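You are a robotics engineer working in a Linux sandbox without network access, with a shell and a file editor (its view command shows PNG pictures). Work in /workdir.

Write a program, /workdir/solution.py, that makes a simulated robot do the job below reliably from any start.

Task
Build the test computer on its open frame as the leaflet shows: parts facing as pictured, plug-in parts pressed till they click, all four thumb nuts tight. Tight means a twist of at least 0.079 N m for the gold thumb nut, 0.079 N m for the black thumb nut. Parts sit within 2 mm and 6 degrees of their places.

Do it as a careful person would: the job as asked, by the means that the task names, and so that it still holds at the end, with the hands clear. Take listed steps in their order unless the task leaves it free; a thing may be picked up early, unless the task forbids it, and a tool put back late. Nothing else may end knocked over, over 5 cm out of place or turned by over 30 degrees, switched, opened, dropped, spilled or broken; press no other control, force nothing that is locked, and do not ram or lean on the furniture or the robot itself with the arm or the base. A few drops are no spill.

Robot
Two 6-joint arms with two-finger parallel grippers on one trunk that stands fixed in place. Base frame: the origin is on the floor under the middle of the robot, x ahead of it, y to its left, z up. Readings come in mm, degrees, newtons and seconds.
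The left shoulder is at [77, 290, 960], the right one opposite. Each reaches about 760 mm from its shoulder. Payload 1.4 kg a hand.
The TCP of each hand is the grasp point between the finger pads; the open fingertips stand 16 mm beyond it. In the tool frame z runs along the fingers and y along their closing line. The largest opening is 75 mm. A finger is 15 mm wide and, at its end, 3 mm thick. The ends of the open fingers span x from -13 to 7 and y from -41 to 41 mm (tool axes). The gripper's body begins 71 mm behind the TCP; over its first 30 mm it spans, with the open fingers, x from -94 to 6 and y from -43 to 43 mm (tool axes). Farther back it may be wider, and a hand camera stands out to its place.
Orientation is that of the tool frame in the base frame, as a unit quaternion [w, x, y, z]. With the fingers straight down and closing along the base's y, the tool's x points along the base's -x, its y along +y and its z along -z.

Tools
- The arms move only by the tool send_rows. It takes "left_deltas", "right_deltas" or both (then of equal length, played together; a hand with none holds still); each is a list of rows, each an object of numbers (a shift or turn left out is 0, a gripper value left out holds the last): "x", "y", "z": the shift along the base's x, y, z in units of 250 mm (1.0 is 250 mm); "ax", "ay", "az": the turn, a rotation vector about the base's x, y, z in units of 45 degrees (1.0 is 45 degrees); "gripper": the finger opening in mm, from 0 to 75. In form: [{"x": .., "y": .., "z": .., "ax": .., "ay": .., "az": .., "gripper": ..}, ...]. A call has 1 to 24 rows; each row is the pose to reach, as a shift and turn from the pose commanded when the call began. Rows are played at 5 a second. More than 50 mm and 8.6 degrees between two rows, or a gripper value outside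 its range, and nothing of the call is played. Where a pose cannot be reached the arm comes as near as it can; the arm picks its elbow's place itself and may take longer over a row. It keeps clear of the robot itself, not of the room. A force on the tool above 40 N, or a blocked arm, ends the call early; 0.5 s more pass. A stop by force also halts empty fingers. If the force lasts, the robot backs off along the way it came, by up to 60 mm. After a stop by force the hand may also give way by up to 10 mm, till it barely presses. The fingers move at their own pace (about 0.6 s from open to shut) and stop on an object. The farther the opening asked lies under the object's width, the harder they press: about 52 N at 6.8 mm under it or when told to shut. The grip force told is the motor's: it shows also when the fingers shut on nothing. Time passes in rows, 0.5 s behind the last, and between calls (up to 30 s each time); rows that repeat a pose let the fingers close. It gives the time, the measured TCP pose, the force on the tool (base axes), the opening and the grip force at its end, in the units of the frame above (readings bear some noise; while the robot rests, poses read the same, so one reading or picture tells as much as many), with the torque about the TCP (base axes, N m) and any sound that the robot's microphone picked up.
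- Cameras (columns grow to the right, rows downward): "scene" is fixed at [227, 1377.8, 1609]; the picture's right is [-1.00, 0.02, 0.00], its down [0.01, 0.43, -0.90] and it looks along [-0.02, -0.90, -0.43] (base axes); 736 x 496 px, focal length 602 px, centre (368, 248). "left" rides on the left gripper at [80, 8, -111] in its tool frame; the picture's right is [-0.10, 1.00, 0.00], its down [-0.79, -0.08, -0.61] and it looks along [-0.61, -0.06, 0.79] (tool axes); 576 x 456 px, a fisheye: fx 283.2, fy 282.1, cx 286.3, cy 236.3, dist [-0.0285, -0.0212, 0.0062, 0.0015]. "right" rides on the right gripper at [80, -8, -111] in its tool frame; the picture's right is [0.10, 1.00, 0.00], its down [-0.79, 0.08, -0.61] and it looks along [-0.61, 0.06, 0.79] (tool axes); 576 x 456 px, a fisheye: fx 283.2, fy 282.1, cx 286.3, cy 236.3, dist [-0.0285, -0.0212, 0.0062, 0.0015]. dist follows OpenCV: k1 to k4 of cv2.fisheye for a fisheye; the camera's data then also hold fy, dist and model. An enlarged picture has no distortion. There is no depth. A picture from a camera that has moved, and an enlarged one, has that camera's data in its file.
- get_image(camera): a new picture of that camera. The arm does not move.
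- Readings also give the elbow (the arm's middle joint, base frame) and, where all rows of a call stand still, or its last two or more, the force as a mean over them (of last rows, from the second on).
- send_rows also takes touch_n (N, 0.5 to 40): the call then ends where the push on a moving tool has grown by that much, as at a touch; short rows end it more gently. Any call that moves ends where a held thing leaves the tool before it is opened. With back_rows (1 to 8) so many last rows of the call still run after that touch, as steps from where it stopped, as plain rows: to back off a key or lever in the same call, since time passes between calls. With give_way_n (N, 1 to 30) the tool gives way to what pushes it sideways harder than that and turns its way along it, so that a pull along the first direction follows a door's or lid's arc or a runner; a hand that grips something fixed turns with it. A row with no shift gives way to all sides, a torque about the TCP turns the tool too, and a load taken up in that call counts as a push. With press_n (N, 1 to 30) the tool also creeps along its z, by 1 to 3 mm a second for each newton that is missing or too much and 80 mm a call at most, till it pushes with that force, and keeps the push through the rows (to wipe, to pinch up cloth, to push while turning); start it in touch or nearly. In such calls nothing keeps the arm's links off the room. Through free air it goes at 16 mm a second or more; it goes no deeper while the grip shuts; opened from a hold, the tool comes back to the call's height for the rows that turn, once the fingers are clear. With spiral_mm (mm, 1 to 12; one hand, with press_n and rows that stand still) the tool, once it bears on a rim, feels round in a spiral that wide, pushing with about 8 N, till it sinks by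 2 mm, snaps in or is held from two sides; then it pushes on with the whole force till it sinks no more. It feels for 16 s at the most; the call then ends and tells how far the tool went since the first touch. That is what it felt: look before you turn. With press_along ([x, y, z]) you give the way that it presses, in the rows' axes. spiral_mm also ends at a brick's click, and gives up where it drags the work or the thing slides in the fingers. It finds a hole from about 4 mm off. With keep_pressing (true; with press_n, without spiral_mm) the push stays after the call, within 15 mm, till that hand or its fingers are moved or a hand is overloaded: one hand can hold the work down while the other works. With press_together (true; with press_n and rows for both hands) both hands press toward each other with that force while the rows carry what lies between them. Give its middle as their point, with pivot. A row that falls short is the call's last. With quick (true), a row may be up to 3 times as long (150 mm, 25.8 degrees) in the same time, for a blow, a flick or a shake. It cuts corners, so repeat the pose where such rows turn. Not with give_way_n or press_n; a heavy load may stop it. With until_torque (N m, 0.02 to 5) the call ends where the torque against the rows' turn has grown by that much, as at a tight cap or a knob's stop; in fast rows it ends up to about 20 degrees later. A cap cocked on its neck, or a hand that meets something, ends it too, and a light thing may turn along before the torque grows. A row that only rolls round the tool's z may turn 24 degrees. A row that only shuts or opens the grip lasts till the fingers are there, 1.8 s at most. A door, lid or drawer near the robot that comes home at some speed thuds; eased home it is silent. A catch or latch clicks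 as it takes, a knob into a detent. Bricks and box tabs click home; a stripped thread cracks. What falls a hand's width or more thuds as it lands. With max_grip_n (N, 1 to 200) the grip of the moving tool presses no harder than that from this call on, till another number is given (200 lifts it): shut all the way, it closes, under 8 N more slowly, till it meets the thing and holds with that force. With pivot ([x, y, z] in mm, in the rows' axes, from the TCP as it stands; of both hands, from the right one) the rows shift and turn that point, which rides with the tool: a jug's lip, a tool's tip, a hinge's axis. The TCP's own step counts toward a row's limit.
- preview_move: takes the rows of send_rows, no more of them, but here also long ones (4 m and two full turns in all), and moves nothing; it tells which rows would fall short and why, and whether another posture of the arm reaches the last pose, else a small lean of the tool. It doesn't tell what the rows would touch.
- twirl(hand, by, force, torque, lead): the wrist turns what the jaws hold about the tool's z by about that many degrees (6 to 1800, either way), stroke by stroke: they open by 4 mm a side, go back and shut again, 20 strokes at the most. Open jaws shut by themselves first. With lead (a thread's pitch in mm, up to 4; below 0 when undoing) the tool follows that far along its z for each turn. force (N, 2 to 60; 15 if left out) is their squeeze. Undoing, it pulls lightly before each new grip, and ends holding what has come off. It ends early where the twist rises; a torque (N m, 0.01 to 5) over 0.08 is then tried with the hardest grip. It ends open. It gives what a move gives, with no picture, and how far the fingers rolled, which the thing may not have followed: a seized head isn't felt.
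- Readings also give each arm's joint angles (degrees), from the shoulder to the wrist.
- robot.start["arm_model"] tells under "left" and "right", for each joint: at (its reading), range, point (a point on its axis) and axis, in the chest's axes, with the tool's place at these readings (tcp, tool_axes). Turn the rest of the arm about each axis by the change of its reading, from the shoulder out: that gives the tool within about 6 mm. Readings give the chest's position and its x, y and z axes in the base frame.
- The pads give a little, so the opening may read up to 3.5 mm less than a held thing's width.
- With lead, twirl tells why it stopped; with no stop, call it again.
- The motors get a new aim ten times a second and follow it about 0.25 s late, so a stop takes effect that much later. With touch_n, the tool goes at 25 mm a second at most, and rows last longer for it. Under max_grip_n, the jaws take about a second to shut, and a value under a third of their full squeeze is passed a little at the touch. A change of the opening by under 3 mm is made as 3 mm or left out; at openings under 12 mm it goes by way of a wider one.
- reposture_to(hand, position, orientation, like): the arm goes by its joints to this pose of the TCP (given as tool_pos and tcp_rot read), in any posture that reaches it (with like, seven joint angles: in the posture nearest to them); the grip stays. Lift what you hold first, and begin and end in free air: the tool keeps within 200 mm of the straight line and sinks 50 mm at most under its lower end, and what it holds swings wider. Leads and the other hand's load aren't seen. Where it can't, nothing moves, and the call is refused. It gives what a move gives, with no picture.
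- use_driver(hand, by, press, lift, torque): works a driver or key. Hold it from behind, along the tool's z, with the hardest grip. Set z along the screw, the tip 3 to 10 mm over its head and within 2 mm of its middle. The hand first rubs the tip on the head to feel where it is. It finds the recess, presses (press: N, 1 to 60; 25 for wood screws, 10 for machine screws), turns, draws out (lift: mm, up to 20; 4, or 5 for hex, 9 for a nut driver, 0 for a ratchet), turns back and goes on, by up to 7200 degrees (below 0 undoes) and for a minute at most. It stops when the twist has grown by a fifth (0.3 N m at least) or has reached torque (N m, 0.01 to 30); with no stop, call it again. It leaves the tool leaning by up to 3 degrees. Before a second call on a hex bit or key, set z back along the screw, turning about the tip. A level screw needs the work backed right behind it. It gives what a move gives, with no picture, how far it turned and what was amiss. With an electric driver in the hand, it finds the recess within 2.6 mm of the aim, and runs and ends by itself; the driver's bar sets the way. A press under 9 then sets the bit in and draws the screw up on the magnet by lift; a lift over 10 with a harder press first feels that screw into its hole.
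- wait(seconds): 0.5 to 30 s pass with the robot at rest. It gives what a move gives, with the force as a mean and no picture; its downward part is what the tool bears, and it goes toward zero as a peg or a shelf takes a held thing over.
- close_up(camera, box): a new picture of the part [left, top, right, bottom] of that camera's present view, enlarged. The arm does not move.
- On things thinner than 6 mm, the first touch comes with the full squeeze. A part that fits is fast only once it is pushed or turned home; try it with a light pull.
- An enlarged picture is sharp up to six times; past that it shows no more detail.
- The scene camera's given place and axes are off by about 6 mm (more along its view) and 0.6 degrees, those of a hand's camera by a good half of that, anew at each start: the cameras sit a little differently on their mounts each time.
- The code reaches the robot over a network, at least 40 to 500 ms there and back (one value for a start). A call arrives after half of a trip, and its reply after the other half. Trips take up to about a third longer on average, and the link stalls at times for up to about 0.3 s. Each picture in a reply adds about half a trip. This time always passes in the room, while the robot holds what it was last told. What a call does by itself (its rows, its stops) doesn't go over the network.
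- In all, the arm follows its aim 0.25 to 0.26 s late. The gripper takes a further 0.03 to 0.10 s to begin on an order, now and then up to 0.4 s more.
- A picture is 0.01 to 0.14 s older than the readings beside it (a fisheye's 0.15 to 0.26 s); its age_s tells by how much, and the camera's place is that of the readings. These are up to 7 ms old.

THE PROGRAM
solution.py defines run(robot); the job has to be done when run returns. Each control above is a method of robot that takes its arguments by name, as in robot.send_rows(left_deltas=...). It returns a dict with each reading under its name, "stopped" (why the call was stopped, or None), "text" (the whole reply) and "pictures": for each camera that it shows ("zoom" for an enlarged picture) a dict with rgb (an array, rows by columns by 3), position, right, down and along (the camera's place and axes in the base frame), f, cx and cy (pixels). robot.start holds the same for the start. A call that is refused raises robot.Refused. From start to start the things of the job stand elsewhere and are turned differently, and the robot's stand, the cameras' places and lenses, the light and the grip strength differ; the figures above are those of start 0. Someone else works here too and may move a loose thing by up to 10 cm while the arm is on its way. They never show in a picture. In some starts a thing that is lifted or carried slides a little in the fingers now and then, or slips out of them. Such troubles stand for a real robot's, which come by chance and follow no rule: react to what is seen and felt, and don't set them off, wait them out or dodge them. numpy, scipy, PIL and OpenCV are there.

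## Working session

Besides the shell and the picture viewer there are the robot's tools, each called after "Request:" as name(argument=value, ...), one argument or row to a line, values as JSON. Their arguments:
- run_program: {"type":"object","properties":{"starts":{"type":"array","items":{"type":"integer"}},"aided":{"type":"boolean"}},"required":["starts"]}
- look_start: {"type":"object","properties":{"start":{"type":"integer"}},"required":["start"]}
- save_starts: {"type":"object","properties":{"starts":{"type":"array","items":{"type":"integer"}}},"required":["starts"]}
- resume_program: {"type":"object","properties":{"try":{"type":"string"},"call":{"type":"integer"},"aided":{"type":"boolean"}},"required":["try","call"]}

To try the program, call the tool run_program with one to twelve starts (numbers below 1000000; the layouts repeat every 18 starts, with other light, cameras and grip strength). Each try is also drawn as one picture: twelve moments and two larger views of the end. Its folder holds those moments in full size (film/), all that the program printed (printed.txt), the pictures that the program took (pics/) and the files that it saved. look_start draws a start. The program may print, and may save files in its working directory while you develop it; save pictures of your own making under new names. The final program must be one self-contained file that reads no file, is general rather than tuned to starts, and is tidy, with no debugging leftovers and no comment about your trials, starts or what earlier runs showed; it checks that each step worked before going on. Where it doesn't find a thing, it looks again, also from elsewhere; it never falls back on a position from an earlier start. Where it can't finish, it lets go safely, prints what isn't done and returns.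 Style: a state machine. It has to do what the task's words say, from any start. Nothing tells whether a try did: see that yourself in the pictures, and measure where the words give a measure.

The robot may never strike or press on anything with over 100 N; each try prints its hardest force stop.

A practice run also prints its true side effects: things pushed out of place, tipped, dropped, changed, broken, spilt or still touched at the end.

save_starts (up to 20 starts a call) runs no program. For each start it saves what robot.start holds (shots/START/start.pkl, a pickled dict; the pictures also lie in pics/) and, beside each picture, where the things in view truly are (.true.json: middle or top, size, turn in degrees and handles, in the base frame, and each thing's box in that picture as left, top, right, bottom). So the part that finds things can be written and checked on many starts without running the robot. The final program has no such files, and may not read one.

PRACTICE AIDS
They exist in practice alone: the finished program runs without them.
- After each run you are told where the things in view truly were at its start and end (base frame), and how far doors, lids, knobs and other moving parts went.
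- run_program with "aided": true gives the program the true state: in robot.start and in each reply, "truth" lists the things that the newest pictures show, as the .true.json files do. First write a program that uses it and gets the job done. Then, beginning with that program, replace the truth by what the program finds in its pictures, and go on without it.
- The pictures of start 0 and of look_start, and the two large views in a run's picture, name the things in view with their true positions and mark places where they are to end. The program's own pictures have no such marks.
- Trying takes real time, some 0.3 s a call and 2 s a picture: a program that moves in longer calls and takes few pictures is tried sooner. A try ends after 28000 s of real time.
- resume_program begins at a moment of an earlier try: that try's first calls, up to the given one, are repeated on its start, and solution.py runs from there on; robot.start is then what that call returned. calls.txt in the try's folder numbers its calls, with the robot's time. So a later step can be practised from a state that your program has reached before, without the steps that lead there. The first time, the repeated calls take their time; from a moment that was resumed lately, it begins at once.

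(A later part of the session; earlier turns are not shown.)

```bash
cd /workdir && cat src/g_sight.py
```

```text
# --------------------------------------------------------------------- scene

def in_holder(name, height=5.0, axes=None):
    return pose(np.add(RACK_AT, (*HOLDERS[name][:2], height)), axes)


STORED = [("mainboard", pose((0, 0, 21.6)), (1.5, 1.5, 0.3, 0.3, 0.3, 1.0)),
          ("processor", pose((-150, 60, 16)), (4, 4, 0.3, 0.5, 0.5, 7)),
          ("contact frame", pose((-150, -35, 16)), (8, 5, 1.5, 1, 8, 3)),
          ("memory", in_holder("near memory", 4, ry(3.4)), (0.5, 0.5, 0.5, 0.4, 3, 0.4)),
          ("memory", in_holder("far memory", 4, ry(-3.4)), (0.5, 0.5, 0.5, 0.4, 3, 0.4)),
          ("power module", in_holder("power", 4), (0.5, 0.5, 0.5, 2, 0.5, 0.7)),
          ("drive", in_holder("drive", 4), (0.5, 1.0, 0.5, 2, 0.5, 0.7)),
          ("card", in_holder("card", 4), (0.5, 1.0, 0.5, 3, 0.5, 0.5)),
          ("cooler", in_holder("cooler", 4), (1, 1, 0.5, 1, 1, 1)),
          ("fan", in_holder("fan", 44), (1, 1, 0.5, 1, 2, 1))]
LANDMARKS = (("mainboard",), ("memory", "power module", "drive", "card"))
LOOSE = ["frame", "heat sink", "gold nut", "gold nut", "button", "black nut", "black nut"]
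STILL, STANDING = np.zeros((6, 6)), variances((0.1, 0.1, 0.02, 0.02, 0.02, 0.05))
SETTLED, NUDGED = variances((0.8, 0.8, 0.1, 0.2, 0.2, 1.5)), variances((6.0, 6.0, 0.2, 0.1, 0.1, 4.0))
SLIDING, SLIPPED = variances((0.15, 0.05, 0.15, 0.08, 0.3, 0.08)), variances((5.0, 0.7, 5.0, 2.0, 14.0, 2.0))
UNSURE, TOPPLED = variances((1.5, 0.1, 1.5, 0.3, 1.5, 0.3)), variances((3.0, 3.0, 3.0, 6.0, 6.0, 5.0))
SQUARE_TURNS = Rotation.create_group("O").as_matrix()
LYING, TILTED = np.array([1.0, 1.0, 0.3, 0.5, 0.5, 1.0]), np.array([1.0, 1.0, 4.0, 8.0, 8.0, 1.0])


def across_sight(view, point):
    return np.linalg.svd((point - view.eye[:3, 3])[None])[2][1:]


def along_to(origin, ray, height):
    """Where a ray comes to a height."""
    return origin + ray * (height - origin[2]) / ray[2]


def settled(kind, frame, floor):
    """The resting pose into which a thing falls from a pose close to it."""
    best = None
    for rest, k in itertools.product(kind.rests, range(kind.repeats)):
        rest = rest @ pose(axes=rz(360 * k / kind.repeats))
        swing = frame[:3, :3] @ rest[:3, :3].T
        if best is None or swing[2, 2] > best[0]:
            best = swing[2, 2], pose(axes=rz(heading(swing))) @ rest
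    lowest = kind.shape.corners[apply(frame, kind.shape.corners)[:, 2].argmin()]
    return shifted(best[1], np.r_[(apply(frame, lowest) - apply(best[1], lowest))[:2], floor])


class Scene:
    """The bench and all that is on it, kept up to date from the hands' pictures."""

    def __init__(self, robot):
        self.belief, self.ear = Belief(), Ear()
        self.arms = [Arm(robot, side, self.belief, self.ear) for side in ("left", "right")]
        common = np.zeros((6, len(self.belief.covariance)))
        for arm in self.arms:
            common[:, arm.calibration.slot][:, Calibration.STAND] = lever(pose((500, 0, BENCH_TOP)), arm.chain.base).T
        self.belief.covariance += common.T @ variances((40, 40, 8, 0.7, 0.7, 2.5)) @ common
        self.kinds = catalogue()
        self.mat = mat_model()
        self.bench = Thing("bench", Kind(joined([(self.mat, pose()), *trays()]), MAT, 0.0), self.belief)
        stocks = [[(self.kinds[name].shape, stored) for name, stored, _ in STORED if name in names] for names in LANDMARKS]
        self.landmarks = [Thing("tray", Kind(joined([tray, *stock]), TRAY, 0.0), self.belief) for tray, stock in zip(trays(), stocks)]
        self.fingers = Thing("fingers", Kind(hand_shape(75.0), FINGER, 0.0), self.belief)
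        self.things = [Thing(name, self.kinds[name], self.belief) for name in [entry[0] for entry in STORED] + LOOSE]
        self.computer, self.fitted = self.named("frame")[0], {}

    def named(self, name):
        return [thing for thing in self.things if thing.name == name]

    def placed(self):
        return [thing for thing in self.things if thing.local is not None]

    def homes(self, thing):
        return [self.bench.pose @ stored for name, stored, _ in STORED if name == thing.name]

    def grounded(self, thing):
        """A thing's pose, raised out of the mat or tray if it has been measured a little too low."""
        floor = min(self.bare.heights(thing.middle), BENCH_TOP + 4.0)
        return raised(thing.pose, max(floor - apply(thing.pose, thing.shape.corners)[:, 2].min(), 0.0))

    def is_loose(self, thing):
        """Whether a thing is out of the places in the trays."""
        return not any(gap(home, thing.pose)[0] < 25 and lean(thing.pose) < 25 for home in self.homes(thing))

    def distrust(self, point):
        """Has the things near a mishap measured anew when they next come into view."""
        for thing in self.placed():
            if thing.hand is None and thing is not self.computer and norm((thing.middle - point)[:2]) < thing.shape.radius + 70:
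                self.belief.loosen(thing, SETTLED)
                thing.seen = False

    def bare(self):
        shoulders = Shape([box((100, 166), (-495, 495), (840, 895), None)])
        return Relief([(self.bench.shape, self.bench.pose), (shoulders, pose())])

    def relief(self, *without, extra=()):
        things = [(thing.shape, thing.pose) for thing in self.placed() if thing.hand is None and thing not in without]
        return Relief([*things, *extra], self.bare)

    def scenery(self, *without):
        """Shapes and poses of all that a camera may see."""
        hands = [(hand_shape(round(arm.opening, 1)), arm.tool) for arm in self.arms if self.fingers not in without]
        if any(thing in self.landmarks for thing in without):
            return [(self.mat, self.bench.pose), *hands]
        return [(thing.shape, thing.pose) for thing in [self.bench, *self.placed()]
                if thing.local is not None and thing not in without] + hands

    # ---- measuring

    def match(self, arm, view, thing, change=STILL):
        """Fits a thing to a picture, as widely as the doubt about it and a change since the last look ask."""
        view.eye = arm.eye
        middle, radius = thing.middle, min(thing.shape.radius, 150.0)
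        own = thing.rows(middle)[:, thing.slot]
        rows = thing.rows(middle) - arm.calibration.eye_rows(arm.posture, middle)
        sight = middle - view.eye[:3, 3]
        noise = variances([0.08] * 3 + [math.degrees(0.08 / radius)] * 3) + own @ change @ own.T
        noise[:3, :3] += np.outer(sight, sight) * (0.14 / radius + 1.0 / radius ** 2) ** 2
        match = Match([view], thing.shape, thing.pose, self.belief.doubt(rows) + noise, self.scenery(thing)).solve()
        match.rows, match.change, match.colours = rows, change, match.colouring()
        match.quality = math.sqrt(match.support * match.colours) * (match.count >= 8)
        match.good = match.quality >= np.interp(min(match.doubt, 0.6 * match.moved + 0.5), (1.0, 4.0), (0.3, 0.42)) and match.surprise < 7.0
        return match

    def adopt(self, thing, match):
        self.belief.loosen(thing, match.change)
        self.belief.learn(match.rows, match.prior, match.twist, match.covariance)

    def measure(self, arm, view, thing, change=STILL, upset=None, least=0.0):
        """Measures a thing that may have moved a little or, if that fits clearly better, a good deal."""
        match = self.match(arm, view, thing, change)
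        if upset is not None and (match.quality < 0.62 or match.surprise > 4.0):
            wide = self.match(arm, view, thing, upset)
            match = wide if wide.good and (wide.quality > match.quality + 0.06 or not match.good) else match
        good = match.good and match.quality >= least
        trace("measure", thing.name + "*" * (match.change is upset), match, good, view, self)
        if good and not (thing.hand is arm and thing.seen and match.moved < 0.1):
            self.adopt(thing, match)
            view.eye, thing.seen = arm.eye, True
        return good

    def exposure(self, view, thing, frame=None):
        """The share of a thing that is in a picture and not hidden."""
        points = apply(thing.pose if frame is None else frame, thing.shape.edges.mean(1)[::len(thing.shape.edges) // 60 + 1])
        reach = np.linalg.norm(points - view.eye[:3, 3], axis=1)
        depth = cast(self.scenery(thing), view.eye[:3, 3], unit(points - view.eye[:3, 3]))[0]
        return np.mean(view.shows(view.project(points)) & (depth > reach - 5))

    def zoom(self, arm, points, margin=10.0):
        """An enlarged picture of some points and their surroundings."""
        lens = arm.lens
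        lens.eye = arm.eye
        pixels = lens.project(np.asarray(points))
        low, high = pixels.min(0), pixels.max(0)
        least = max(48.0 * (lens.rays((low + high) / 2) @ lens.eye[:3, 2]) ** 2, 16.0)
        half = min(max((high - low).max() / 2 + margin / lens.grain(np.mean(points, axis=0)), least), 200.0)
        middle = np.clip((low + high) / 2, half + 1, lens.size - half - 1)
        return self.picture(arm, [*(middle - half), *(middle + half)])

    def picture(self, arm, box=None):
        """A new picture, with its exposure and tint set by what is known to be in it."""
        view = arm.picture(box)
        if arm.oriented:
            pixels = np.stack(np.meshgrid(*(np.linspace(4, size - 5, 24) for size in view.size)), -1).reshape(-1, 2)
            _, colour, normal, _ = cast(self.scenery(), view.eye[:3, 3], view.rays(pixels))
            expected, seen = shaded(colour, normal), sample(view.blurred(1.5), pixels)
            good = ~np.isnan(expected[:, 0]) & (likeness(seen, expected) > 0.25) & view.shows(pixels)
            if good.sum() > 40:
                view.rgb, view.blurs = view.rgb * np.float32(np.median((expected[good] + 5) / (seen[good] + 5), axis=0)), {}
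        return view

    def look_at(self, arm, thing, change=STILL, upset=None, least=0.0):
        """Measures a thing in an enlarged picture."""
        doubt = self.belief.doubt(thing.rows(thing.middle) - arm.calibration.eye_rows(arm.posture, thing.middle)) + change
        margin = (8.0 if upset is None else 14.0) + min(1.5 * math.sqrt(np.trace(doubt[:3, :3])), 30.0)
        return self.measure(arm, self.zoom(arm, apply(thing.pose, thing.shape.corners), margin), thing, change, upset, least)

    # ---- getting to know the cameras and the bench

    def calibrate(self, arm):
        """Learns from the fingers how the camera sits, and from the mat how it tints."""
        view = arm.picture()
        pixels = np.stack(np.meshgrid(*(np.arange(0, size, 4) for size in view.size)), -1).reshape(-1, 2)
        colours = sample(view.rgb, pixels[view.rays(pixels)[:, 2] < -0.5])
        mat = colours[likeness(colours, np.array(MAT, float)) > 0.5]
        if len(mat) > 200:
            arm.gain = arm.gain * MAT / np.median(mat, axis=0)
        self.fingers.shape = hand_shape(round(arm.opening, 1))
        self.fingers.put(pose(), STILL, arm)
        tips = [(x, y * (arm.opening / 2 + 10), z) for x, z in ((7, TIP), (-30, -20)) for y in (-1, 1)]
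        return self.measure(arm, self.zoom(arm, apply(arm.tool, tips)), self.fingers)

    def orient(self, arm):
        """Finds the trays in an arm's first pictures, with the help of the parts stored on them."""
        view, board = arm.picture(), self.kinds["mainboard"]
        if self.bench.local is None:
            arm.oriented = any(self.try_bench(arm, view, pixel) for pixel in self.spots(view, board, board.marks[0], None))
            for thing, (_, stored, spread) in zip(self.things, STORED if arm.oriented else ()):
                thing.put(self.bench.pose @ stored, variances(spread))
            return
        for tray in sorted(self.landmarks, key=lambda tray: view.grain(tray.middle)):
            view.eye = arm.eye
            if self.exposure(view, tray) > 0.75 and view.grain(tray.middle) < 1.7:
                arm.oriented |= self.look_at(arm, tray, least=0.55)

    def try_bench(self, arm, view, pixel):
        """Takes a green patch for the mainboard on its tray, and sees whether that fits."""
        stored, before = STORED[0][1], self.belief.covariance.copy()
        point = view.on_level(pixel, BENCH_TOP + stored[2, 3])
        for thing in (self.bench, *self.landmarks):
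            thing.put(pose(point - stored[:3, 3]), STILL)
        self.belief.tie(across_sight(view, point) @ arm.calibration.eye_rows(arm.posture, point)[:3], np.eye(2) * 20.0 ** 2)
        if not self.look_at(arm, self.landmarks[0], least=0.58):
            self.bench.local, self.belief.covariance = None, before
            return False
        offset = arm.calibration.values[:3] * (1, 1, 0)
        for thing in (self.bench, *self.landmarks):
            thing.local = shifted(thing.local, -offset)
        for each in self.arms:
            each.calibration.values[:3] -= offset
        return True

    # ---- finding things

    def ground(self, view):
        """For a grid of pixels: the colours expected, and where nothing new can be made out."""
        grid = np.stack(np.meshgrid(*(np.arange(0, size, 2) for size in view.size)), -1)
        x, y, _ = np.moveaxis(apply(inverse(self.bench.pose), view.on_level(grid, BENCH_TOP + 20)), -1, 0)
        inside = (x > BENCH_X[0] - 60) & (x < 330) & (y > BENCH_Y[0] - 50) & (y < BENCH_Y[1] + 30) & view.shows(grid)
        expected = np.full((*inside.shape, 3), np.nan)
        _, colour, normal, _ = cast(self.scenery(), view.eye[:3, 3], view.rays(grid[inside]))
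        expected[inside] = shaded(colour, normal)
        return expected

    def spots(self, view, kind, mark, expected):
        """Pixels where a patch of a telling colour shows that nothing known accounts for, the likeliest first."""
        seen = view.blurred(0.7)[::2, ::2]
        like = likeness(seen, mark.colour)
        if expected is not None and kind.shape.radius < 20:
            like = np.maximum(like, likeness(seen, 0.75 * mark.colour + 0.25 * expected))
        mask = like > 0.4
        if expected is not None:
            known = np.isnan(expected[..., 0]) | (likeness(np.nan_to_num(expected), mark.colour) > 0.4)
            mask &= (like > likeness(seen, expected)) & ~known
        size = 1 + 2 * (kind.shape.radius > 40)
        mask = cv2.morphologyEx(mask.astype(np.uint8), cv2.MORPH_OPEN, np.ones((2, 2) if size == 1 else (size, size)))
        mask = cv2.morphologyEx(mask, cv2.MORPH_CLOSE, np.ones((size, size)))
        _, _, stats, centres = cv2.connectedComponentsWithStats(mask)
        found = []
        for cells, pixel in zip(stats[1:, cv2.CC_STAT_AREA], 2 * centres[1:]):
            area = cells * (2 * view.grain(view.on_level(pixel, BENCH_TOP + 10))) ** 2
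            if 0.1 * mark.patch < area < min(6 * kind.shape.radius ** 2, 12 * mark.patch) and view.rays(pixel)[2] < -0.25:
                found.append((abs(math.log(area / mark.patch)), pixel))
        return [pixel for _, pixel in sorted(found, key=lambda entry: entry[0])]

    def clues(self, view, thing, expected):
        """Marks and pixels worth a closer look. A thing that was lost may show any of its colours, not far from where it was."""
        kind = thing.kind
        if thing.last is None:
            return [(kind.marks[0], pixel) for pixel in self.spots(view, kind, kind.marks[0], expected)[:4]]
        found = [(gap(pose(view.on_level(pixel, BENCH_TOP + 10)), thing.last)[0] + 25 * rank, mark, pixel)
                 for mark in kind.marks for rank, pixel in enumerate(self.spots(view, kind, mark, expected))]
        return [(mark, pixel) for far, mark, pixel in sorted(found, key=lambda entry: entry[0])[:5] if far < 400 or kind.shape.radius < 20]

    def support(self, point):
        """Height of what lies under a point."""
        fixed = [(thing.shape, thing.pose) for thing in (self.bench, self.computer) if thing.local is not None]
        offsets = np.array([(0, 0, 0), (4, 0, 0), (-4, 0, 0), (0, 4, 0), (0, -4, 0)])
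        drops = [cast(fixed, np.r_[point[:2], BENCH_TOP + 300] + offset, -UP[None])[0][0] for offset in offsets]
        return BENCH_TOP + 300 - min(np.median(drops), 300.0)

    def resting(self, kind, mark, origin, ray):
        """Poses on level ground that put a coloured patch on a ray, each with the rank of the side that it rests on."""
        for rank, rest in enumerate(kind.rests):
            height = apply(rest, mark.at)[2]
            floor = self.support(along_to(origin, ray, BENCH_TOP + height))
            for yaw in range(0, 360 // kind.repeats if abs(rest[2, 2]) > 0.99 else 360, 30):
                frame = pose(axes=rz(yaw)) @ rest
                yield shifted(frame, along_to(origin, ray, floor + height) - apply(frame, mark.at)), rank

    def guesses(self, view, thing, mark, ray):
        """Rated poses on level ground that put a coloured patch near a ray: the best ones, and the best on each side."""
        kind, others, random, rated = thing.kind, self.scenery(thing), np.random.default_rng(0), []
        for frame, rank in self.resting(kind, mark, view.eye[:3, 3], ray):
            jitter = random.normal(size=(48, 6)) * (*[0.1 * kind.shape.radius + 0.5] * 2, 0, 0, 0, 8)
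            frames = twisted(frame, apply(frame, kind.shape.middle), jitter * (np.arange(48) > 0)[:, None])
            scores = Pattern(view, kind.shape, frame, others).rate(frames)
            rated.append((scores.max(), frames[scores.argmax()], rank))
        rated.sort(key=lambda entry: -entry[0] * (1.0 if entry[2] == 0 else 0.96))
        ranks = [rank for *_, rank in rated]
        rated = [entry[:2] for k, entry in enumerate(rated) if k < 3 or ranks[:k].count(ranks[k]) < 1 + (len(kind.rests) < 4)]
        return sorted(rated, key=lambda entry: -entry[0])[:8]

    def evidence(self, view, thing, point):
        return Evidence(view, thing.shape, self.scenery(thing), point)

    def tumbled(self, view, thing, mark, ray):
        """Rated poses of a fallen thing near a ray, which may lean on whatever is there."""
        kind, origin, ground, random = thing.kind, view.eye[:3, 3], self.relief(thing), np.random.default_rng(0)
        point = origin + ray * min(cast(self.scenery(thing), origin, ray[None])[0][0] - 8.0, 900.0)
        evidence, radius = self.evidence(view, thing, point), kind.shape.radius
        probes = kind.shape.middle + radius * np.array([UP, -UP] + [(1, 0, 0)] * (kind.repeats == 1))

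        def bettered(frames, count, spread, keep):
            jitter = random.normal(size=(count, len(frames), 6)) * spread * np.repeat((0.12 * radius, 9.0), 3)
            jitter[0], jitter[:count // 3, :, 3:5] = 0.0, 0.0
            tries = twisted(frames, placed(frames, kind.shape.middle[None])[:, 0], jitter)
            tries = ground.lowered(kind, tries.reshape(-1, 4, 4), ray)
            gains = evidence.rate(tries)[0]
            best = gains.reshape(count, -1).argmax(0) * len(frames) + np.arange(len(frames))
            best = best[spaced(placed(tries[best], probes).reshape(len(best), -1), np.argsort(-gains[best]), 0.6 * radius, keep)]
            return tries[best], gains[best]

        axes = [rz(yaw) @ rest[:3, :3] for rest in kind.rests for yaw in range(0, 360, 15)] * 3
        axes = np.concatenate([axes, Rotation.random(1200, random_state=0).as_matrix()])
        frames = np.array([pose(point - each @ mark.at, each) for each in axes])
        for stage in ((3, 1.2, 50), (30, 1.0, 24), (40, 0.7, 12), (50, 0.4, 12)):
            frames, gains = bettered(frames, *stage)
        flips = [turned_about(pose(), kind.shape.middle, flip) for flip in SQUARE_TURNS]
        frames = np.concatenate([frames, frames[0] @ np.array(flips)])
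        for stage in ((24, 0.4, 10), (50, 0.2, 4)):
            frames, gains = bettered(frames, *stage)
        return [(gain, frame) for gain, frame in zip(gains, frames) if gain >= gains[0] - 0.3 * abs(gains[0])]

    def try_pose(self, arm, view, thing, frame, spread):
        """Fits a thing from a guess that was read off this picture. Gives the fit and the belief that goes with it."""
        before = self.belief.covariance.copy()
        thing.put(frame, variances(spread * (80, 80, 1, 1, 1, 10)))
        rows = thing.rows(thing.middle) - arm.calibration.eye_rows(arm.posture, thing.middle)
        self.belief.tie(across_sight(view, thing.middle) @ rows[:3], np.eye(2) * (0.06 * thing.shape.radius + 0.6) ** 2)
        match = self.match(arm, view, thing)
        match.belief, self.belief.covariance, thing.local = self.belief.covariance, before, None
        return match

    def identify(self, arm, view, thing, mark, pixel):
        """Looks whether a coloured patch is the thing, and how it lies. One that was lost may lean on something."""
        ray, fallen = view.rays(pixel), thing.last is not None and thing is not self.computer
        guess, least = (self.tumbled, (0.15, 0.25)) if fallen else (self.guesses, (0.25, 0.35))
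        guesses = guess(view, thing, mark, ray)
        trace("guess", thing.name, guesses[0][0], apply(guesses[0][1], thing.shape.middle))
        if guesses[0][0] < least[0]:
            return False
        if thing.shape.radius < 90 * view.grain(guesses[0][1][:3, 3]):
            view = self.zoom(arm, apply(guesses[0][1], thing.shape.corners), 0.5 * thing.shape.radius)
            guesses = guess(view, thing, mark, ray)
            trace("guess", thing.name, guesses[0][0], apply(guesses[0][1], thing.shape.middle))
            if guesses[0][0] < least[1]:
                return False
        if fallen and guesses[0][0] > 0.7:
            guesses += self.guesses(view, thing, mark, ray)
        return self.recognise(arm, view, thing, [frame for _, frame in guesses], 30 < thing.shape.radius < 120)

    def recognise(self, arm, view, thing, frames, tilted, rival=0.0):
        """Takes the thing to be where it best fits a picture from some guesses, if it fits well."""
        spreads = [TILTED if tilted or gap(frame, settled(thing.kind, frame, 0.0))[1] > 3 else LYING for frame in frames]
        matches = [self.try_pose(arm, view, thing, frame, spread) for frame, spread in zip(frames, spreads)]
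        best = max(matches, key=lambda match: match.quality + np.interp(lean(match.frame), (20, 40, 140, 160), (0.03, 0, 0, -0.05)))
        least = 0.56 if thing.shape.radius < 20 else 0.52
        if thing.last is not None:
            gain, area = np.ravel(self.evidence(view, thing, apply(best.frame, thing.shape.middle)).rate(best.frame[None]))
            least += np.interp(gain / (area + 0.05), (0.0, 0.2, 0.5, 1.2), (0.2, 0.06, 0.0, -0.05))
            trace("   cand", [(round(m.quality, 2), round(lean(m.frame))) for m in matches], gain / (area + 0.05), area, least)
        good = best.quality >= max(least, rival) and self.exposure(view, thing, best.frame) > 0.65
        trace("identify", thing.name, best, good, view, self)
        if good:
            self.belief.covariance, thing.local, thing.hand, thing.seen = best.belief, best.guess, None, True
            self.adopt(thing, best)
            view.eye, thing.certain = arm.eye, thing.name != "fan"
            (self.turn_nut if thing.certain else self.turn_fan)(view, thing)
        return good

    def turn_fan(self, view, fan):
        """Takes the fan to be turned as its hub and its blades tell, if a picture shows one of its faces well."""
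        frame, origin = fan.pose, view.eye[:3, 3]
        eye = apply(inverse(frame), origin)

        def seen(radii, angles):
            points = np.array([rx(angle) @ (12.5 * np.sign(eye[0]), radius, 0) for radius in radii for angle in angles])
            sights, pixels = apply(frame, points) - origin, view.project(apply(frame, points))
            free = view.shows(pixels) & (cast(self.scenery(fan), origin, unit(sights))[0] > np.linalg.norm(sights, axis=1))
            return unit(points - eye)[free], tones(sample(view.blurred(0.7), pixels))[free], free.mean()

        _, hub, hub_share = seen((4, 9), range(0, 360, 30))
        _, housing, housing_share = seen((42,), [corner + aside for corner in range(45, 360, 90) for aside in (-13, 13)])
        rays, blades, share = seen((16.5, 18, 23, 24, 28.5, 29.5, 34.5), [angle for angle in range(0, 360, 2) if abs(angle % 90 - 45) > 7])
        if abs(unit(eye)[0]) < 0.5 or view.grain(fan.middle) > 0.7 or min(hub_share, housing_share, share) < 0.45:
            return
        bright = np.median(hub[:, 0]) - np.median(housing[:, 0]) > 0.45
        turns, rotor = [rz(0 if bright == (eye[0] < 0) else 180) @ rx(roll) for roll in range(0, 360, 90)], rotor_model()
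        fits = np.array([np.corrcoef(np.isfinite(rotor.cast(eye @ axes, rays @ axes)[0]), blades[:, 1].clip(0, 1))[0, 1] for axes in turns])
        trace("blades", unit(eye)[0], share, np.median(hub[:, 0]) - np.median(housing[:, 0]), fits)
        if fits.max() > max(0.25, np.sort(fits)[-2] + 0.13):
            fan.local, fan.certain = fan.local @ pose(axes=turns[fits.argmax()]), True

    def turn_nut(self, view, thing):
        """Takes a nut to be the other way round if its foot shows no hole, or its top shows one. Gives whether it does."""
        frame, top, toward = thing.pose, thing.shape.high[2], unit(view.eye[:3, 3] - thing.middle)
        end, circle = top * (frame[:3, 2] @ toward > 0), np.array([rz(angle)[0] for angle in range(0, 360, 20)])

        def brightness(points):
            return sample(view.blurred(1.0), view.project(apply(frame, points + end * UP))).sum(-1)

        if not thing.kind.bored or abs(frame[:3, 2] @ toward) < 0.4 or view.grain(thing.middle) > 0.6:
            return False
        contrast = min(brightness(0.8 * circle + off).mean() for off in 1.0 * circle) / np.percentile(brightness(4.0 * circle), 35)
        trace("hole", thing.name, end, contrast, frame[:3, 2] @ toward)
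        if contrast > 0.5 if end else contrast < 0.8:
            return False
        thing.local = thing.local @ pose(top * UP, rx(180))
        return True

    def reconsider(self, arm, thing):
        """Takes a small thing to lie on another side if that fits a picture clearly better. Gives whether it does."""
        view, mark, frame = self.zoom(arm, apply(thing.pose, thing.shape.corners)), thing.kind.marks[0], thing.local
        quality = self.match(arm, view, thing).quality
        if quality > 0.45 and self.turn_nut(view, thing):
            return True
        guesses = self.guesses(view, thing, mark, unit(apply(frame, mark.at) - view.eye[:3, 3])) if quality < 0.62 else []
        frames = [guess for _, guess in guesses if 37 < lean(inverse(frame) @ guess) <= (143 if thing.kind.bored else 180)]
        if frames and self.recognise(arm, view, thing, frames, False, quality + 0.07):
            return True
        thing.local = frame
        return False

    def look_back(self, arm, thing):
        """Looks closely for a lost thing: as it last stood, back in its holder, and anywhere near."""
        view = self.zoom(arm, [(*thing.last[:2, 3], BENCH_TOP + 15)], thing.shape.radius + 50.0)
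        frames = [home for home in self.homes(thing) if all(gap(home, other.pose)[0] > 10 for other in self.placed())]
        points = apply(thing.last, thing.kind.skin)
        fall = max((points[:, 2] - self.relief().heights(points)).min(), 0.0)
        frames = [frame for frame in frames + [raised(thing.last, -fall)] * int(fall < 25) if self.exposure(view, thing, frame) > 0.65]
        if not (frames and self.recognise(arm, view, thing, frames, True)):
            self.find_missing(arm, view)

    def plainly_shown(self, view, thing):
        return view.grain(thing.middle) < 0.25 + 0.1 * min(thing.shape.radius, 14.0) and self.exposure(view, thing) > 0.7

    def looks_right(self, view, thing):
        """Whether the colours in a wide picture are much as the thing should make them."""
        jitter = np.random.default_rng(0).normal(size=(60, 6)) * (2.5, 2.5, 0.5, 0, 0, 1)
        pattern = Pattern(view, thing.shape, thing.pose, self.scenery(thing))
        return pattern.rate(twisted(thing.pose, thing.middle, jitter)).max() > 0.42

    def scan(self, arm):
        """Takes a wide picture, checks what is known against it and looks in it for what is missing."""
        view = self.picture(arm)
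        for thing in sorted(self.things, key=lambda thing: -thing.shape.radius):
            if thing.local is not None and thing.hand is None and self.plainly_shown(view, thing):
                if not (thing.seen and self.looks_right(view, thing)):
                    if not self.look_at(arm, thing, SETTLED if thing.seen else STILL, NUDGED if thing.seen else None, 0.38):
                        thing.forget()
                    view.eye = arm.eye
        self.find_missing(arm, view)

    def find_missing(self, arm, view):
        expected = None
        for thing in sorted(self.things, key=lambda thing: -thing.shape.radius):
            if thing.local is None:
                expected = self.ground(view) if expected is None else expected
                if any(self.identify(arm, view, thing, *clue) for clue in self.clues(view, thing, expected)):
                    expected, view.eye = None, arm.eye
```

```bash
cd /workdir && mkdir -p old/ctx27 && cp src/*.py old/ctx27/ && sed -n 1,420p src/i_skills.py
```

```text
# ---------------------------------------------------------------------- goals

class Seat:
    """Where a part belongs. rim: how far above it the part meets its socket. early: how far above it to let go.
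    lee: how far toward the near side to come down, so as to pass a tall neighbour."""

    good_enough = 10.0

    def __init__(self, computer, name, local, rim, way="laid", early=0.0, lee=0.0):
        self.computer, self.name, self.local, self.rim, self.early, self.lee = computer, name, local, rim, early, lee
        self.screwed, self.plugged = way == "screwed", way == "plugged"
        self.forces = () if early else (6, 12, 18, 23, 27) if self.plugged else (5,)
        self.snug, self.fast, self.presses, self.hardest, self.turned, self.slant = False, False, 0, 0.0, 0.0, 0.0

    def poses(self, kind):
        count = 24 if kind.repeats > 4 else kind.repeats
        return np.array([self.computer.pose @ self.local @ pose(axes=rz(360 * k / count)) for k in range(count)])

    def align(self, thing):
        """Of the poses that count as seated, settles on the one that is most like a part's."""
        self.local = inverse(self.computer.pose) @ min(self.poses(thing.kind), key=lambda place: gap(place, thing.pose)[1])

    def holds(self, across, low, high):
        """Whether a part has its foot in the socket and is not wedged, going by its sideways error and its least and greatest height."""
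        return (across < 3.0 or across < 6.5 and low < self.rim - 2.5) and high < min(self.rim + 1.0, low + 7.0)

    def options(self, planner, thing, grasps):
        """The poses that count as seated, with the cost and finger room for each arm and grasp."""
        places = self.poses(thing.kind)
        released = np.array([raised(place, 3.5 if self.screwed else self.early) for place in places])
        relief = planner.scene.relief(thing, extra=[(thing.shape, released[0])])
        costs, rooms = planner.standing_costs(grasps, released, relief, 3.0, 2.0)
        if len(places) == 2:
            costs[1] += 4.0
        if self.screwed:
            turning = np.maximum.accumulate([np.roll(costs, steps, axis=0) for steps in range(7)])
            costs = np.minimum(turning[6], turning[3] + 8.0)
        for place, side, index in np.argwhere(np.isfinite(costs) & (len(self.forces) > 1)):
            arm, frame = planner.arms[side], grasps.frames[index]
            strength = arm.strength(arm.calibration.roughly(places[place] @ frame), inverse(frame)[:3, 3])
            costs[place, side, index] += max(max(self.forces) - strength, 0.0) * (0.05 * min(self.rim, 10.0) + self.presses)
        return places, costs, rooms


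class Aside:
    """Any free place on the bench outside a banned region."""

    good_enough = 40.0

    def __init__(self, banned):
        self.banned = banned

    def options(self, planner, thing, grasps):
        relief = planner.scene.relief(thing)
        places = planner.bench_places(thing.kind, relief, thing.kind.stands[0], self.banned)
        costs, rooms = planner.taking_costs(grasps, places, relief, relief)
        return places, costs + 6.0 * (places[:, 2, 2] < 0.9)[:, None, None], rooms


def seats(computer):
    """The leaflet's steps in their order."""
    def on_board(x, y, z):
        return pose(np.add(BOARD_ON_FRAME, (x, y, z)))

    x, y = CPU_AT
    steps = [("mainboard", on_board(0, 0, 0), 9.3),
             *(("gold nut", on_board(-HOLE_SPREAD, side * HOLE_SPREAD, 0), 7.7, "screwed", 8.5) for side in (1, -1)),
             ("processor", on_board(x, y, 3.3), 2.5),
             ("contact frame", on_board(x, y, 5.9), 13.7),
             ("heat sink", on_board(-13, 53, 1), 3.8, "plugged"),
             *(("black nut", on_board(x, y + side * STUD_SPREAD, 12.9), 6.7, "screwed", 6.5) for side in (1, -1)),
             ("power module", on_board(-4, -76, 1), 9.9, "plugged"),
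             *(("memory", on_board(slot, 0, 1), 5.9, "plugged") for slot in (-44, -63)),
             ("cooler", on_board(x, y, 7.6), 5.3, "plugged"),
             ("fan", on_board(x + CRADLE_AT[0], y, 7.6 + CRADLE_AT[2] + 40), 18.0, "plugged", 10.0, 6.0),
             ("button", pose((-62, -99, PLATE_TOP)), 5.2, "plugged"),
             ("drive", pose((35, -101, PLATE_TOP + 1)), 21.0, "plugged"),
             ("card", on_board(16, 76, 1), 9.3, "plugged")]
    return [Seat(computer, *step) for step in steps]


# --------------------------------------------------------------------- skills

OUTLOOKS = (((400, 430, 1000), 10, 5), ((400, 150, 1000), -20, 5), ((500, 130, 990), -25, 20), ((520, 380, 990), -15, 20))
NOOKS = (((370, 300, 950), 0, -12), ((600, 220, 935), -10, 30), ((370, 150, 945), -45, -8), ((570, 70, 935), -30, 30),
         ((400, 400, 945), 45, 0), ((600, 400, 935), 10, 30))


class Skills:
    """What the hands can do, each with a check that it worked."""

    def __init__(self, scene):
        self.scene, self.planner, self.arms = scene, Planner(scene), scene.arms

    # ---- moving and looking

    def other(self, arm):
        return self.arms[arm is self.arms[0]]

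    def travel(self, arm, q):
        arm.watching = False
        if self.scene.bench.local is None or not arm.oriented:
            arm.follow([q])
        else:
            arm.follow(self.planner.way(arm, q), 40.0 if arm.load is None else 30.0 if arm.load.shape.radius > 20 else 16.0)

    def go(self, arm, tool):
        self.travel(arm, within_range(arm.calibration.exact(tool)))

    def park(self, arm):
        if np.abs(arm.goal - arm.resting).max() > 1.0:
            self.travel(arm, arm.resting)

    def make_way(self, arm):
        """Sends the other arm out of the way."""
        self.park(self.other(arm))

    def look_from(self, arm, outlook, first=False):
        (x, y, z), yaw, pitch = outlook
        mirror = arm.chain.mirror
        self.make_way(arm)
        if self.scene.bench.local is not None:
            ground = self.scene.relief().maps[-1].take(Relief.cells(np.array([x, y * mirror])))
            z = max(z, ground + 45.0 + 2.0 * (0 if arm.load is None else arm.load.shape.radius))
        self.travel(arm, within_range(arm.chain.joints(pose((x, y * mirror, z), hand_axes(yaw * mirror, pitch)))))
        if arm.load is None and arm.opening < 70:
            arm.grip(75)
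        if not arm.oriented:
            self.scene.calibrate(arm)
        if first:
            self.scene.orient(arm)
        if arm.oriented:
            self.scene.scan(arm)

    def look_over(self, thing, swing):
        """Scans the surroundings of a thing, or of the place where it was lost, with the nearer hand."""
        point = thing.last[:3, 3] if thing.local is None else thing.middle
        arm = min(self.arms, key=lambda arm: norm((point - arm.chain.base)[:2]))
        way = (point - arm.chain.base) * (1, 1, 0)
        x, y, _ = arm.chain.base + unit(way) * np.clip(norm(way), 330, 500)
        yaw, pitch = math.degrees(math.atan2(way[1], way[0])) + swing, np.interp(norm(way), (420, 600), (5, 22))
        self.look_from(arm, ((max(x, 330), y * arm.chain.mirror, BENCH_TOP + 195), yaw * arm.chain.mirror, pitch))
        if thing.local is None:
            self.scene.look_back(arm, thing)

    def examine(self, fan, swing):
        """Looks the standing fan in the face."""
        for arm in sorted(self.arms, key=lambda arm: norm((fan.middle - arm.chain.base)[:2])):
            self.make_way(arm)
            path = self.planner.vantage(arm, fan, fan.middle, rz(swing) @ fan.pose[:3, 0])
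            if path is not None:
                arm.grip(75)
                arm.follow(path)
                view = self.scene.zoom(arm, apply(fan.pose, fan.shape.corners), 20.0)
                if not self.scene.measure(arm, view, fan, SETTLED, NUDGED, 0.38):
                    return fan.forget()
                return self.scene.turn_fan(view, fan)

    def get_clear(self, arm):
        """Brings a hand up out of whatever it was at, and finds out whether it still holds its load."""
        if arm.load is not None:
            arm.grip(0)
            if not arm.holds(arm.load.width):
                self.lose(arm)
        if arm.load is None and 3 < arm.opening < 70:
            arm.grip(arm.opening + 5)
        inward = unit((arm.chain.base - arm.tool[:3, 3]) * (1, 1, 0))
        for way in (UP, -arm.tool[:3, 2], unit(UP + inward)) if arm.tool[2, 3] < BENCH_TOP + 185 else ():
            with contextlib.suppress(Trouble):
                return arm.slide(shifted(arm.tool, 45.0 * way), 8.0)

    def lay_down(self, arm):
        """Leaves a held thing on a free place, if it can be, as it lies best."""
        move = self.planner.plan(arm.load, Aside(None))
        if move is None or move.action == "hand_over":
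            self.shed(arm)
        else:
            self.put_down(move)

    def shed(self, arm):
        """Lays down a load that may hang any way from the fingers, along an arc that folds it back."""
        radius, base, relief = arm.load.shape.radius, arm.chain.base, self.scene.relief()
        spots = [spot for share in (1.3, 0.8, 0.3) for spot in self.planner.free_spots(relief, share * radius)
                 if 300 < norm((spot - base)[:2]) < 460]
        if not spots:
            raise Trouble(f"there is no room to lay the {arm.load.name} down")
        way, length = unit((spots[0] - base) * (1, 1, 0)), min(2.0 * radius - 10.0, 120.0)
        start = pose(spots[0] + (TIP + 3.0) * UP - 0.5 * length * way, hand_axes(math.degrees(math.atan2(way[1], way[0])), 0))
        self.make_way(arm)
        self.withdraw(arm, max(BENCH_TOP + 150.0 + length - arm.tool[2, 3], 0.0))
        self.go(arm, raised(start, 140.0 + length))
        for height in np.linspace(length, 0, math.ceil(length / 10) + 1):
            aim = shifted(start, height * UP + math.sqrt(length ** 2 - height ** 2) * way)
            arm.slide(aim)
            if arm.tool[2, 3] > aim[2, 3] + 16.0:
                break
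        self.ease(arm)
        arm.grip(arm.load.width + 25.0)
        self.lose(arm)
        self.withdraw(arm, 60.0)

    # ---- taking and leaving

    def pick(self, move, thing):
        if self.take(move, thing):
            move.arm.slide(raised(move.arm.tool, 35.0), 8.0)
            self.check_hold(move.arm)

    def take(self, move, thing):
        """Takes hold of a thing, unless it turns out to lie otherwise than planned. Gives whether it did."""
        arm, scene = move.arm, self.scene
        self.make_way(arm)
        arm.grip(move.opening)
        self.go(arm, thing.pose @ move.grasp @ backed(STAND_OFF))
        if not self.find_again(arm, thing):
            return False
        grasp = one_grasp(thing.kind, move.grasp, move.width)
        costs, rooms = self.planner.standing_costs(grasp, scene.grounded(thing)[None], scene.relief(thing), steep=0.0)
        if not np.isfinite(costs[0, self.arms.index(arm), 0]):
            return False
        if abs(move.width + 2 * Relief.GAPS[rooms[0, 0]] - move.opening) > 1:
            arm.grip(move.width + 2 * Relief.GAPS[rooms[0, 0]])
        self.close_on(arm, thing, move.grasp, move.width)
        return True

    def headroom(self, thing, grasp):
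        """How far to raise a grasp so that the fingers are over the thing."""
        tips = apply(thing.pose @ grasp, (0, 0, TIP))
        return max(apply(thing.pose, thing.shape.corners)[:, 2].max() - tips[2] + 18.0, 35.0)

    def close_on(self, arm, thing, grasp, width):
        """Brings the open fingers round a thing and takes it."""
        before, near = (thing.pose @ grasp @ backed(distance) for distance in (32.0, 12.0))
        arm.follow(arm.line(arm.tool, before) + arm.line(before, near), 12.0)
        self.pinch(arm, thing, grasp, width, -10.0 * near[:3, 2])
        held = inverse(thing.pose) @ arm.tool
        square = turn(np.degrees(np.cross(held[:3, 1], grasp[:3, 1]))) if thing.kind.repeats <= 4 else np.eye(3)
        held = pose(held[:3, 3] + grasp[:3, 1] * ((grasp[:3, 3] - held[:3, 3]) @ grasp[:3, 1]), square @ held[:3, :3])
        thing.put(inverse(held), variances((1.1, 0.4, 1.0, 1.0, 1.5, 1.0)), arm)
        arm.load, thing.width = thing, width

    def pinch(self, arm, thing, grasp, width, back):
        depth, blocked = min(1.0, 0.06 * np.ptp(thing.shape.corners, axis=0).min() + 0.3), 0
        for attempt in range(7):
            arm.approach(thing.pose @ grasp, back)
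            if attempt == 0 and not (self.scene.look_at(arm, thing, STILL, SLIPPED if thing.hand else NUDGED) or self.hidden(arm, thing)):
                raise Trouble(f"the {thing.name} is not between the fingers")
            miss = (inverse(thing.pose @ grasp) @ arm.tool)[:3, 3]
            trace("close_on miss", miss)
            if np.all(np.abs(miss) < np.array([1.5, 1.5, depth]) * (1 + 0.15 * attempt)):
                break
            if miss[2] < -4.5:
                blocked += 1
                if blocked == 3:
                    raise Trouble(f"the fingers do not get round the {thing.name}")
                above = grasp @ backed(4.0 - miss[2])
                self.settle(arm, lambda: thing.pose @ above, back)
                self.scene.look_at(arm, thing, UNSURE if thing.hand else SETTLED)
        arm.grip(0)
        trace("gripped", arm.opening, width)
        if not arm.holds(width) or arm.opening > width + 2.5:
            arm.grip(width + 12)
            raise Trouble(f"the fingers shut to {arm.opening:.0f} mm on the {thing.name}")

    def check_hold(self, arm):
        thing = arm.load
        if not arm.holds(thing.width):
            raise Trouble(f"the {thing.name} slipped out of the fingers")

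    def lose(self, arm):
        self.scene.distrust(arm.load.middle)
        arm.load.forget()
        arm.load = None

    def let_go(self, arm, opening, spread=(1.0, 1.0, 1.0, 1.5, 1.5, 2.0)):
        thing, place = arm.load, arm.load.pose
        arm.grip(opening)
        thing.put(place, variances(spread))
        arm.load = None

    def put_down(self, move):
        arm, thing = move.arm, move.arm.load
        self.make_way(arm)
        self.go(arm, raised(move.place, 22.0) @ inverse(thing.local))
        self.check_hold(arm)
        self.scene.look_at(arm, thing, SLIDING, SLIPPED)
        arm.approach(raised(move.place, 4.0) @ inverse(thing.local), 10.0 * UP)
        arm.slide(raised(move.place, -2.5) @ inverse(thing.local), 2.5)
        self.ease(arm)
        self.let_go(arm, move.opening)
        thing.local = settled(thing.kind, thing.local, apply(move.place, thing.shape.corners)[:, 2].min())
        arm.slide(raised(arm.tool @ backed(STAND_OFF), 3.0), 8.0)

    def hand_over(self, move, thing):
        giver, taker, scene = thing.hand, move.arm, self.scene
        self.make_way(giver)
        self.go(giver, move.place @ inverse(thing.local))
        self.check_hold(giver)
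        scene.look_at(giver, thing, SLIDING, SLIPPED)
        taker.grip(move.opening)
        self.go(taker, thing.pose @ move.grasp @ backed(STAND_OFF))
        if not scene.look_at(taker, thing, UNSURE, SLIPPED):
            raise Trouble(f"the {taker.side} hand does not see the {thing.name} in the other one")
        width = thing.width
        self.close_on(taker, thing, move.grasp, move.width)
        giver.load = None
        taker.slide(taker.tool)
        giver.grip(width + 14)
        giver.slide(giver.tool @ backed(STAND_OFF), 10.0)
        self.park(giver)
        self.check_hold(taker)

    def draw(self, move):
        """Draws the frame along by one of its studs, taking some of its weight."""
        arm, scene, frame = move.arm, self.scene, self.scene.computer
        self.make_way(arm)
        self.go(arm, raised(frame.pose @ move.grasp, 35.0))
        if not scene.look_at(arm, frame, STANDING, NUDGED):
            frame.forget()
            raise Trouble("the frame is not where it was")
        arm.grip(move.opening)
        arm.slide(raised(frame.pose @ move.grasp, 12.0))
        self.pinch(arm, frame, move.grasp, move.width, 10.0 * UP)
        start, tips = arm.tool, (0, 0, TIP - 4)
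        with contextlib.suppress(Trouble):
            arm.haul(arm.line(start, shifted(start, move.shift)), 10.0 * unit(move.shift) + 8.0 * UP, tips)
        trace("drawn", move.shift, apply(arm.tool, tips) - apply(start, tips), gap(start, arm.tool), arm.force, arm.opening)
        arm.push(arm.tool, np.zeros(3), tips)
        shift = (apply(arm.tool, tips) - apply(start, tips)) * (1, 1, 0)
        stud = min(STUDS, key=lambda stud: norm(move.grasp[:2, 3] - stud))
        frame.put(towed(frame, apply(frame.pose, (*stud, 0)), shift)[-1], variances((6, 6, 0.2, 0.1, 0.1, 5)))
        arm.grip(move.opening)
        self.withdraw(arm, 60.0)
        arm.grip(75)
        if not scene.measure(arm, scene.picture(arm), frame):
            frame.forget()

    def drag(self, move, thing):
        """Slides a thing along under the fingertips."""
        arm, tips = move.arm, np.array([0.0, 0.0, TIP])
        self.make_way(arm)
        arm.grip(move.opening)
        self.go(arm, raised(thing.pose @ move.grasp, 30.0))
        if not self.find_again(arm, thing):
            return
        self.settle(arm, lambda: raised(thing.pose @ move.grasp, 4.0), 10.0 * UP)
        arm.slide(raised(thing.pose @ move.grasp, -1.0), 2.5)
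        force = min(4.0 if thing.shape.radius < 20 else 6.0, 0.47 * arm.strength(arm.posture.q, tips))
        arm.push(arm.tool, -force * UP, tips)
        start, end = arm.tool, move.place @ move.grasp
        end[2, 3] = start[2, 3]
        arm.haul(arm.line(start, end), force * (0.45 * unit(move.shift) - UP), tips)
        trace("dragged", move.shift, apply(arm.tool, tips) - apply(start, tips), arm.force)
        arm.push(arm.tool, np.zeros(3), tips)
        self.withdraw(arm, 45.0)
        thing.put(move.place, variances((8, 8, 1.0, 1.5, 1.5, 10)))
        if not self.scene.look_at(arm, thing, least=0.47):
            thing.forget()

    def shove(self, move, thing):
        """Pushes a thing along from the side with the shut fingertips."""
        arm, tips = move.arm, np.array([0.0, 0.0, TIP])
        self.make_way(arm)
        arm.grip(0)
        self.go(arm, raised(thing.pose @ move.grasp, self.headroom(thing, move.grasp)))
        if not self.find_again(arm, thing):
            return
        start = thing.pose @ move.grasp
        self.settle(arm, lambda: raised(start, 12.0), 10.0 * UP)
        arm.slide(start, 4.0)
        arm.haul(arm.line(start, shifted(start, move.shift)), 1.2 * unit(move.shift), tips)
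        trace("shoved", move.shift, apply(arm.tool, tips) - apply(start, tips), arm.force)
        arm.slide(shifted(arm.tool, -3.0 * unit(move.shift)), 3.0)
        self.withdraw(arm, self.headroom(thing, move.grasp) + 10.0)
        arm.grip(75)
        thing.put(move.place, variances((8, 8, 2.0, 3.0, 3.0, 10)))
        if not self.scene.look_at(arm, thing, least=0.5):
            thing.forget()

    def tip_up(self, move, thing):
        """Pushes the flat fan against a tray's edge and rolls it up on end over that edge."""
        arm, wall, tips = move.arm, move.place, np.array([0.0, 0.0, TIP])
        tools, forces = tipping_path(move.grasp)
        self.make_way(arm)
        arm.grip(move.opening)
        self.go(arm, raised(wall @ shifted(tools[0], (-22, 0, 0)), 40.0))
        if not self.find_again(arm, thing):
            return
        self.scene.turn_fan(self.scene.zoom(arm, apply(thing.pose, thing.shape.corners)), thing)
        outermost = apply(inverse(wall) @ thing.pose, thing.shape.corners)[:, 0].min()
        arm.approach(wall @ shifted(tools[0], (outermost + 76.0, 0, 0)), 25.0 * UP)
        tools, forces = wall @ tools, forces @ wall[:3, :3].T
        arm.haul(arm.line(arm.tool, tools[0]), 0.5 * forces[0], tips)
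        arm.push(tools[0], forces[0], tips)
        trace("against", (inverse(tools[0]) @ arm.tool)[:3, 3], arm.force)
        arm.haul([arm.calibration.exact(tool) for tool in tools], forces, tips)
        trace("tipped", (inverse(tools[-1]) @ arm.tool)[:3, 3], arm.force)
        arm.push(arm.tool, np.zeros(3), tips)
        self.withdraw(arm, 45.0)
        arm.grip(75)
        lying = max(SQUARE_TURNS, key=lambda axes: np.sum(axes * (inverse(wall) @ thing.pose)[:3, :3]))
        thing.put(wall @ pose((8.5, 0, 40), ry(90) @ lying), variances((3, 5, 2, 3, 5, 4), wall[:3, :3]))
        if not self.scene.look_at(arm, thing, least=0.47):
            thing.forget()

    def find_again(self, arm, thing):
        """Whether a thing on the bench still lies much as it did, as far as the camera can tell."""
        before, wobbly = thing.pose, self.scene.is_loose(thing) and (thing.shape.radius > 25 or thing.last is not None)
        if not (self.scene.look_at(arm, thing, SETTLED, NUDGED + TOPPLED * wobbly, 0.38) or self.hidden(arm, thing)):
            thing.forget()
            return False
        return gap(before, thing.pose)[0] < 15 and not (thing.shape.radius < 20 and self.scene.reconsider(arm, thing))

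    def hidden(self, arm, thing):
        arm.lens.eye = arm.eye
        return self.scene.exposure(arm.lens, thing) < 0.35

    def ease(self, arm):
```

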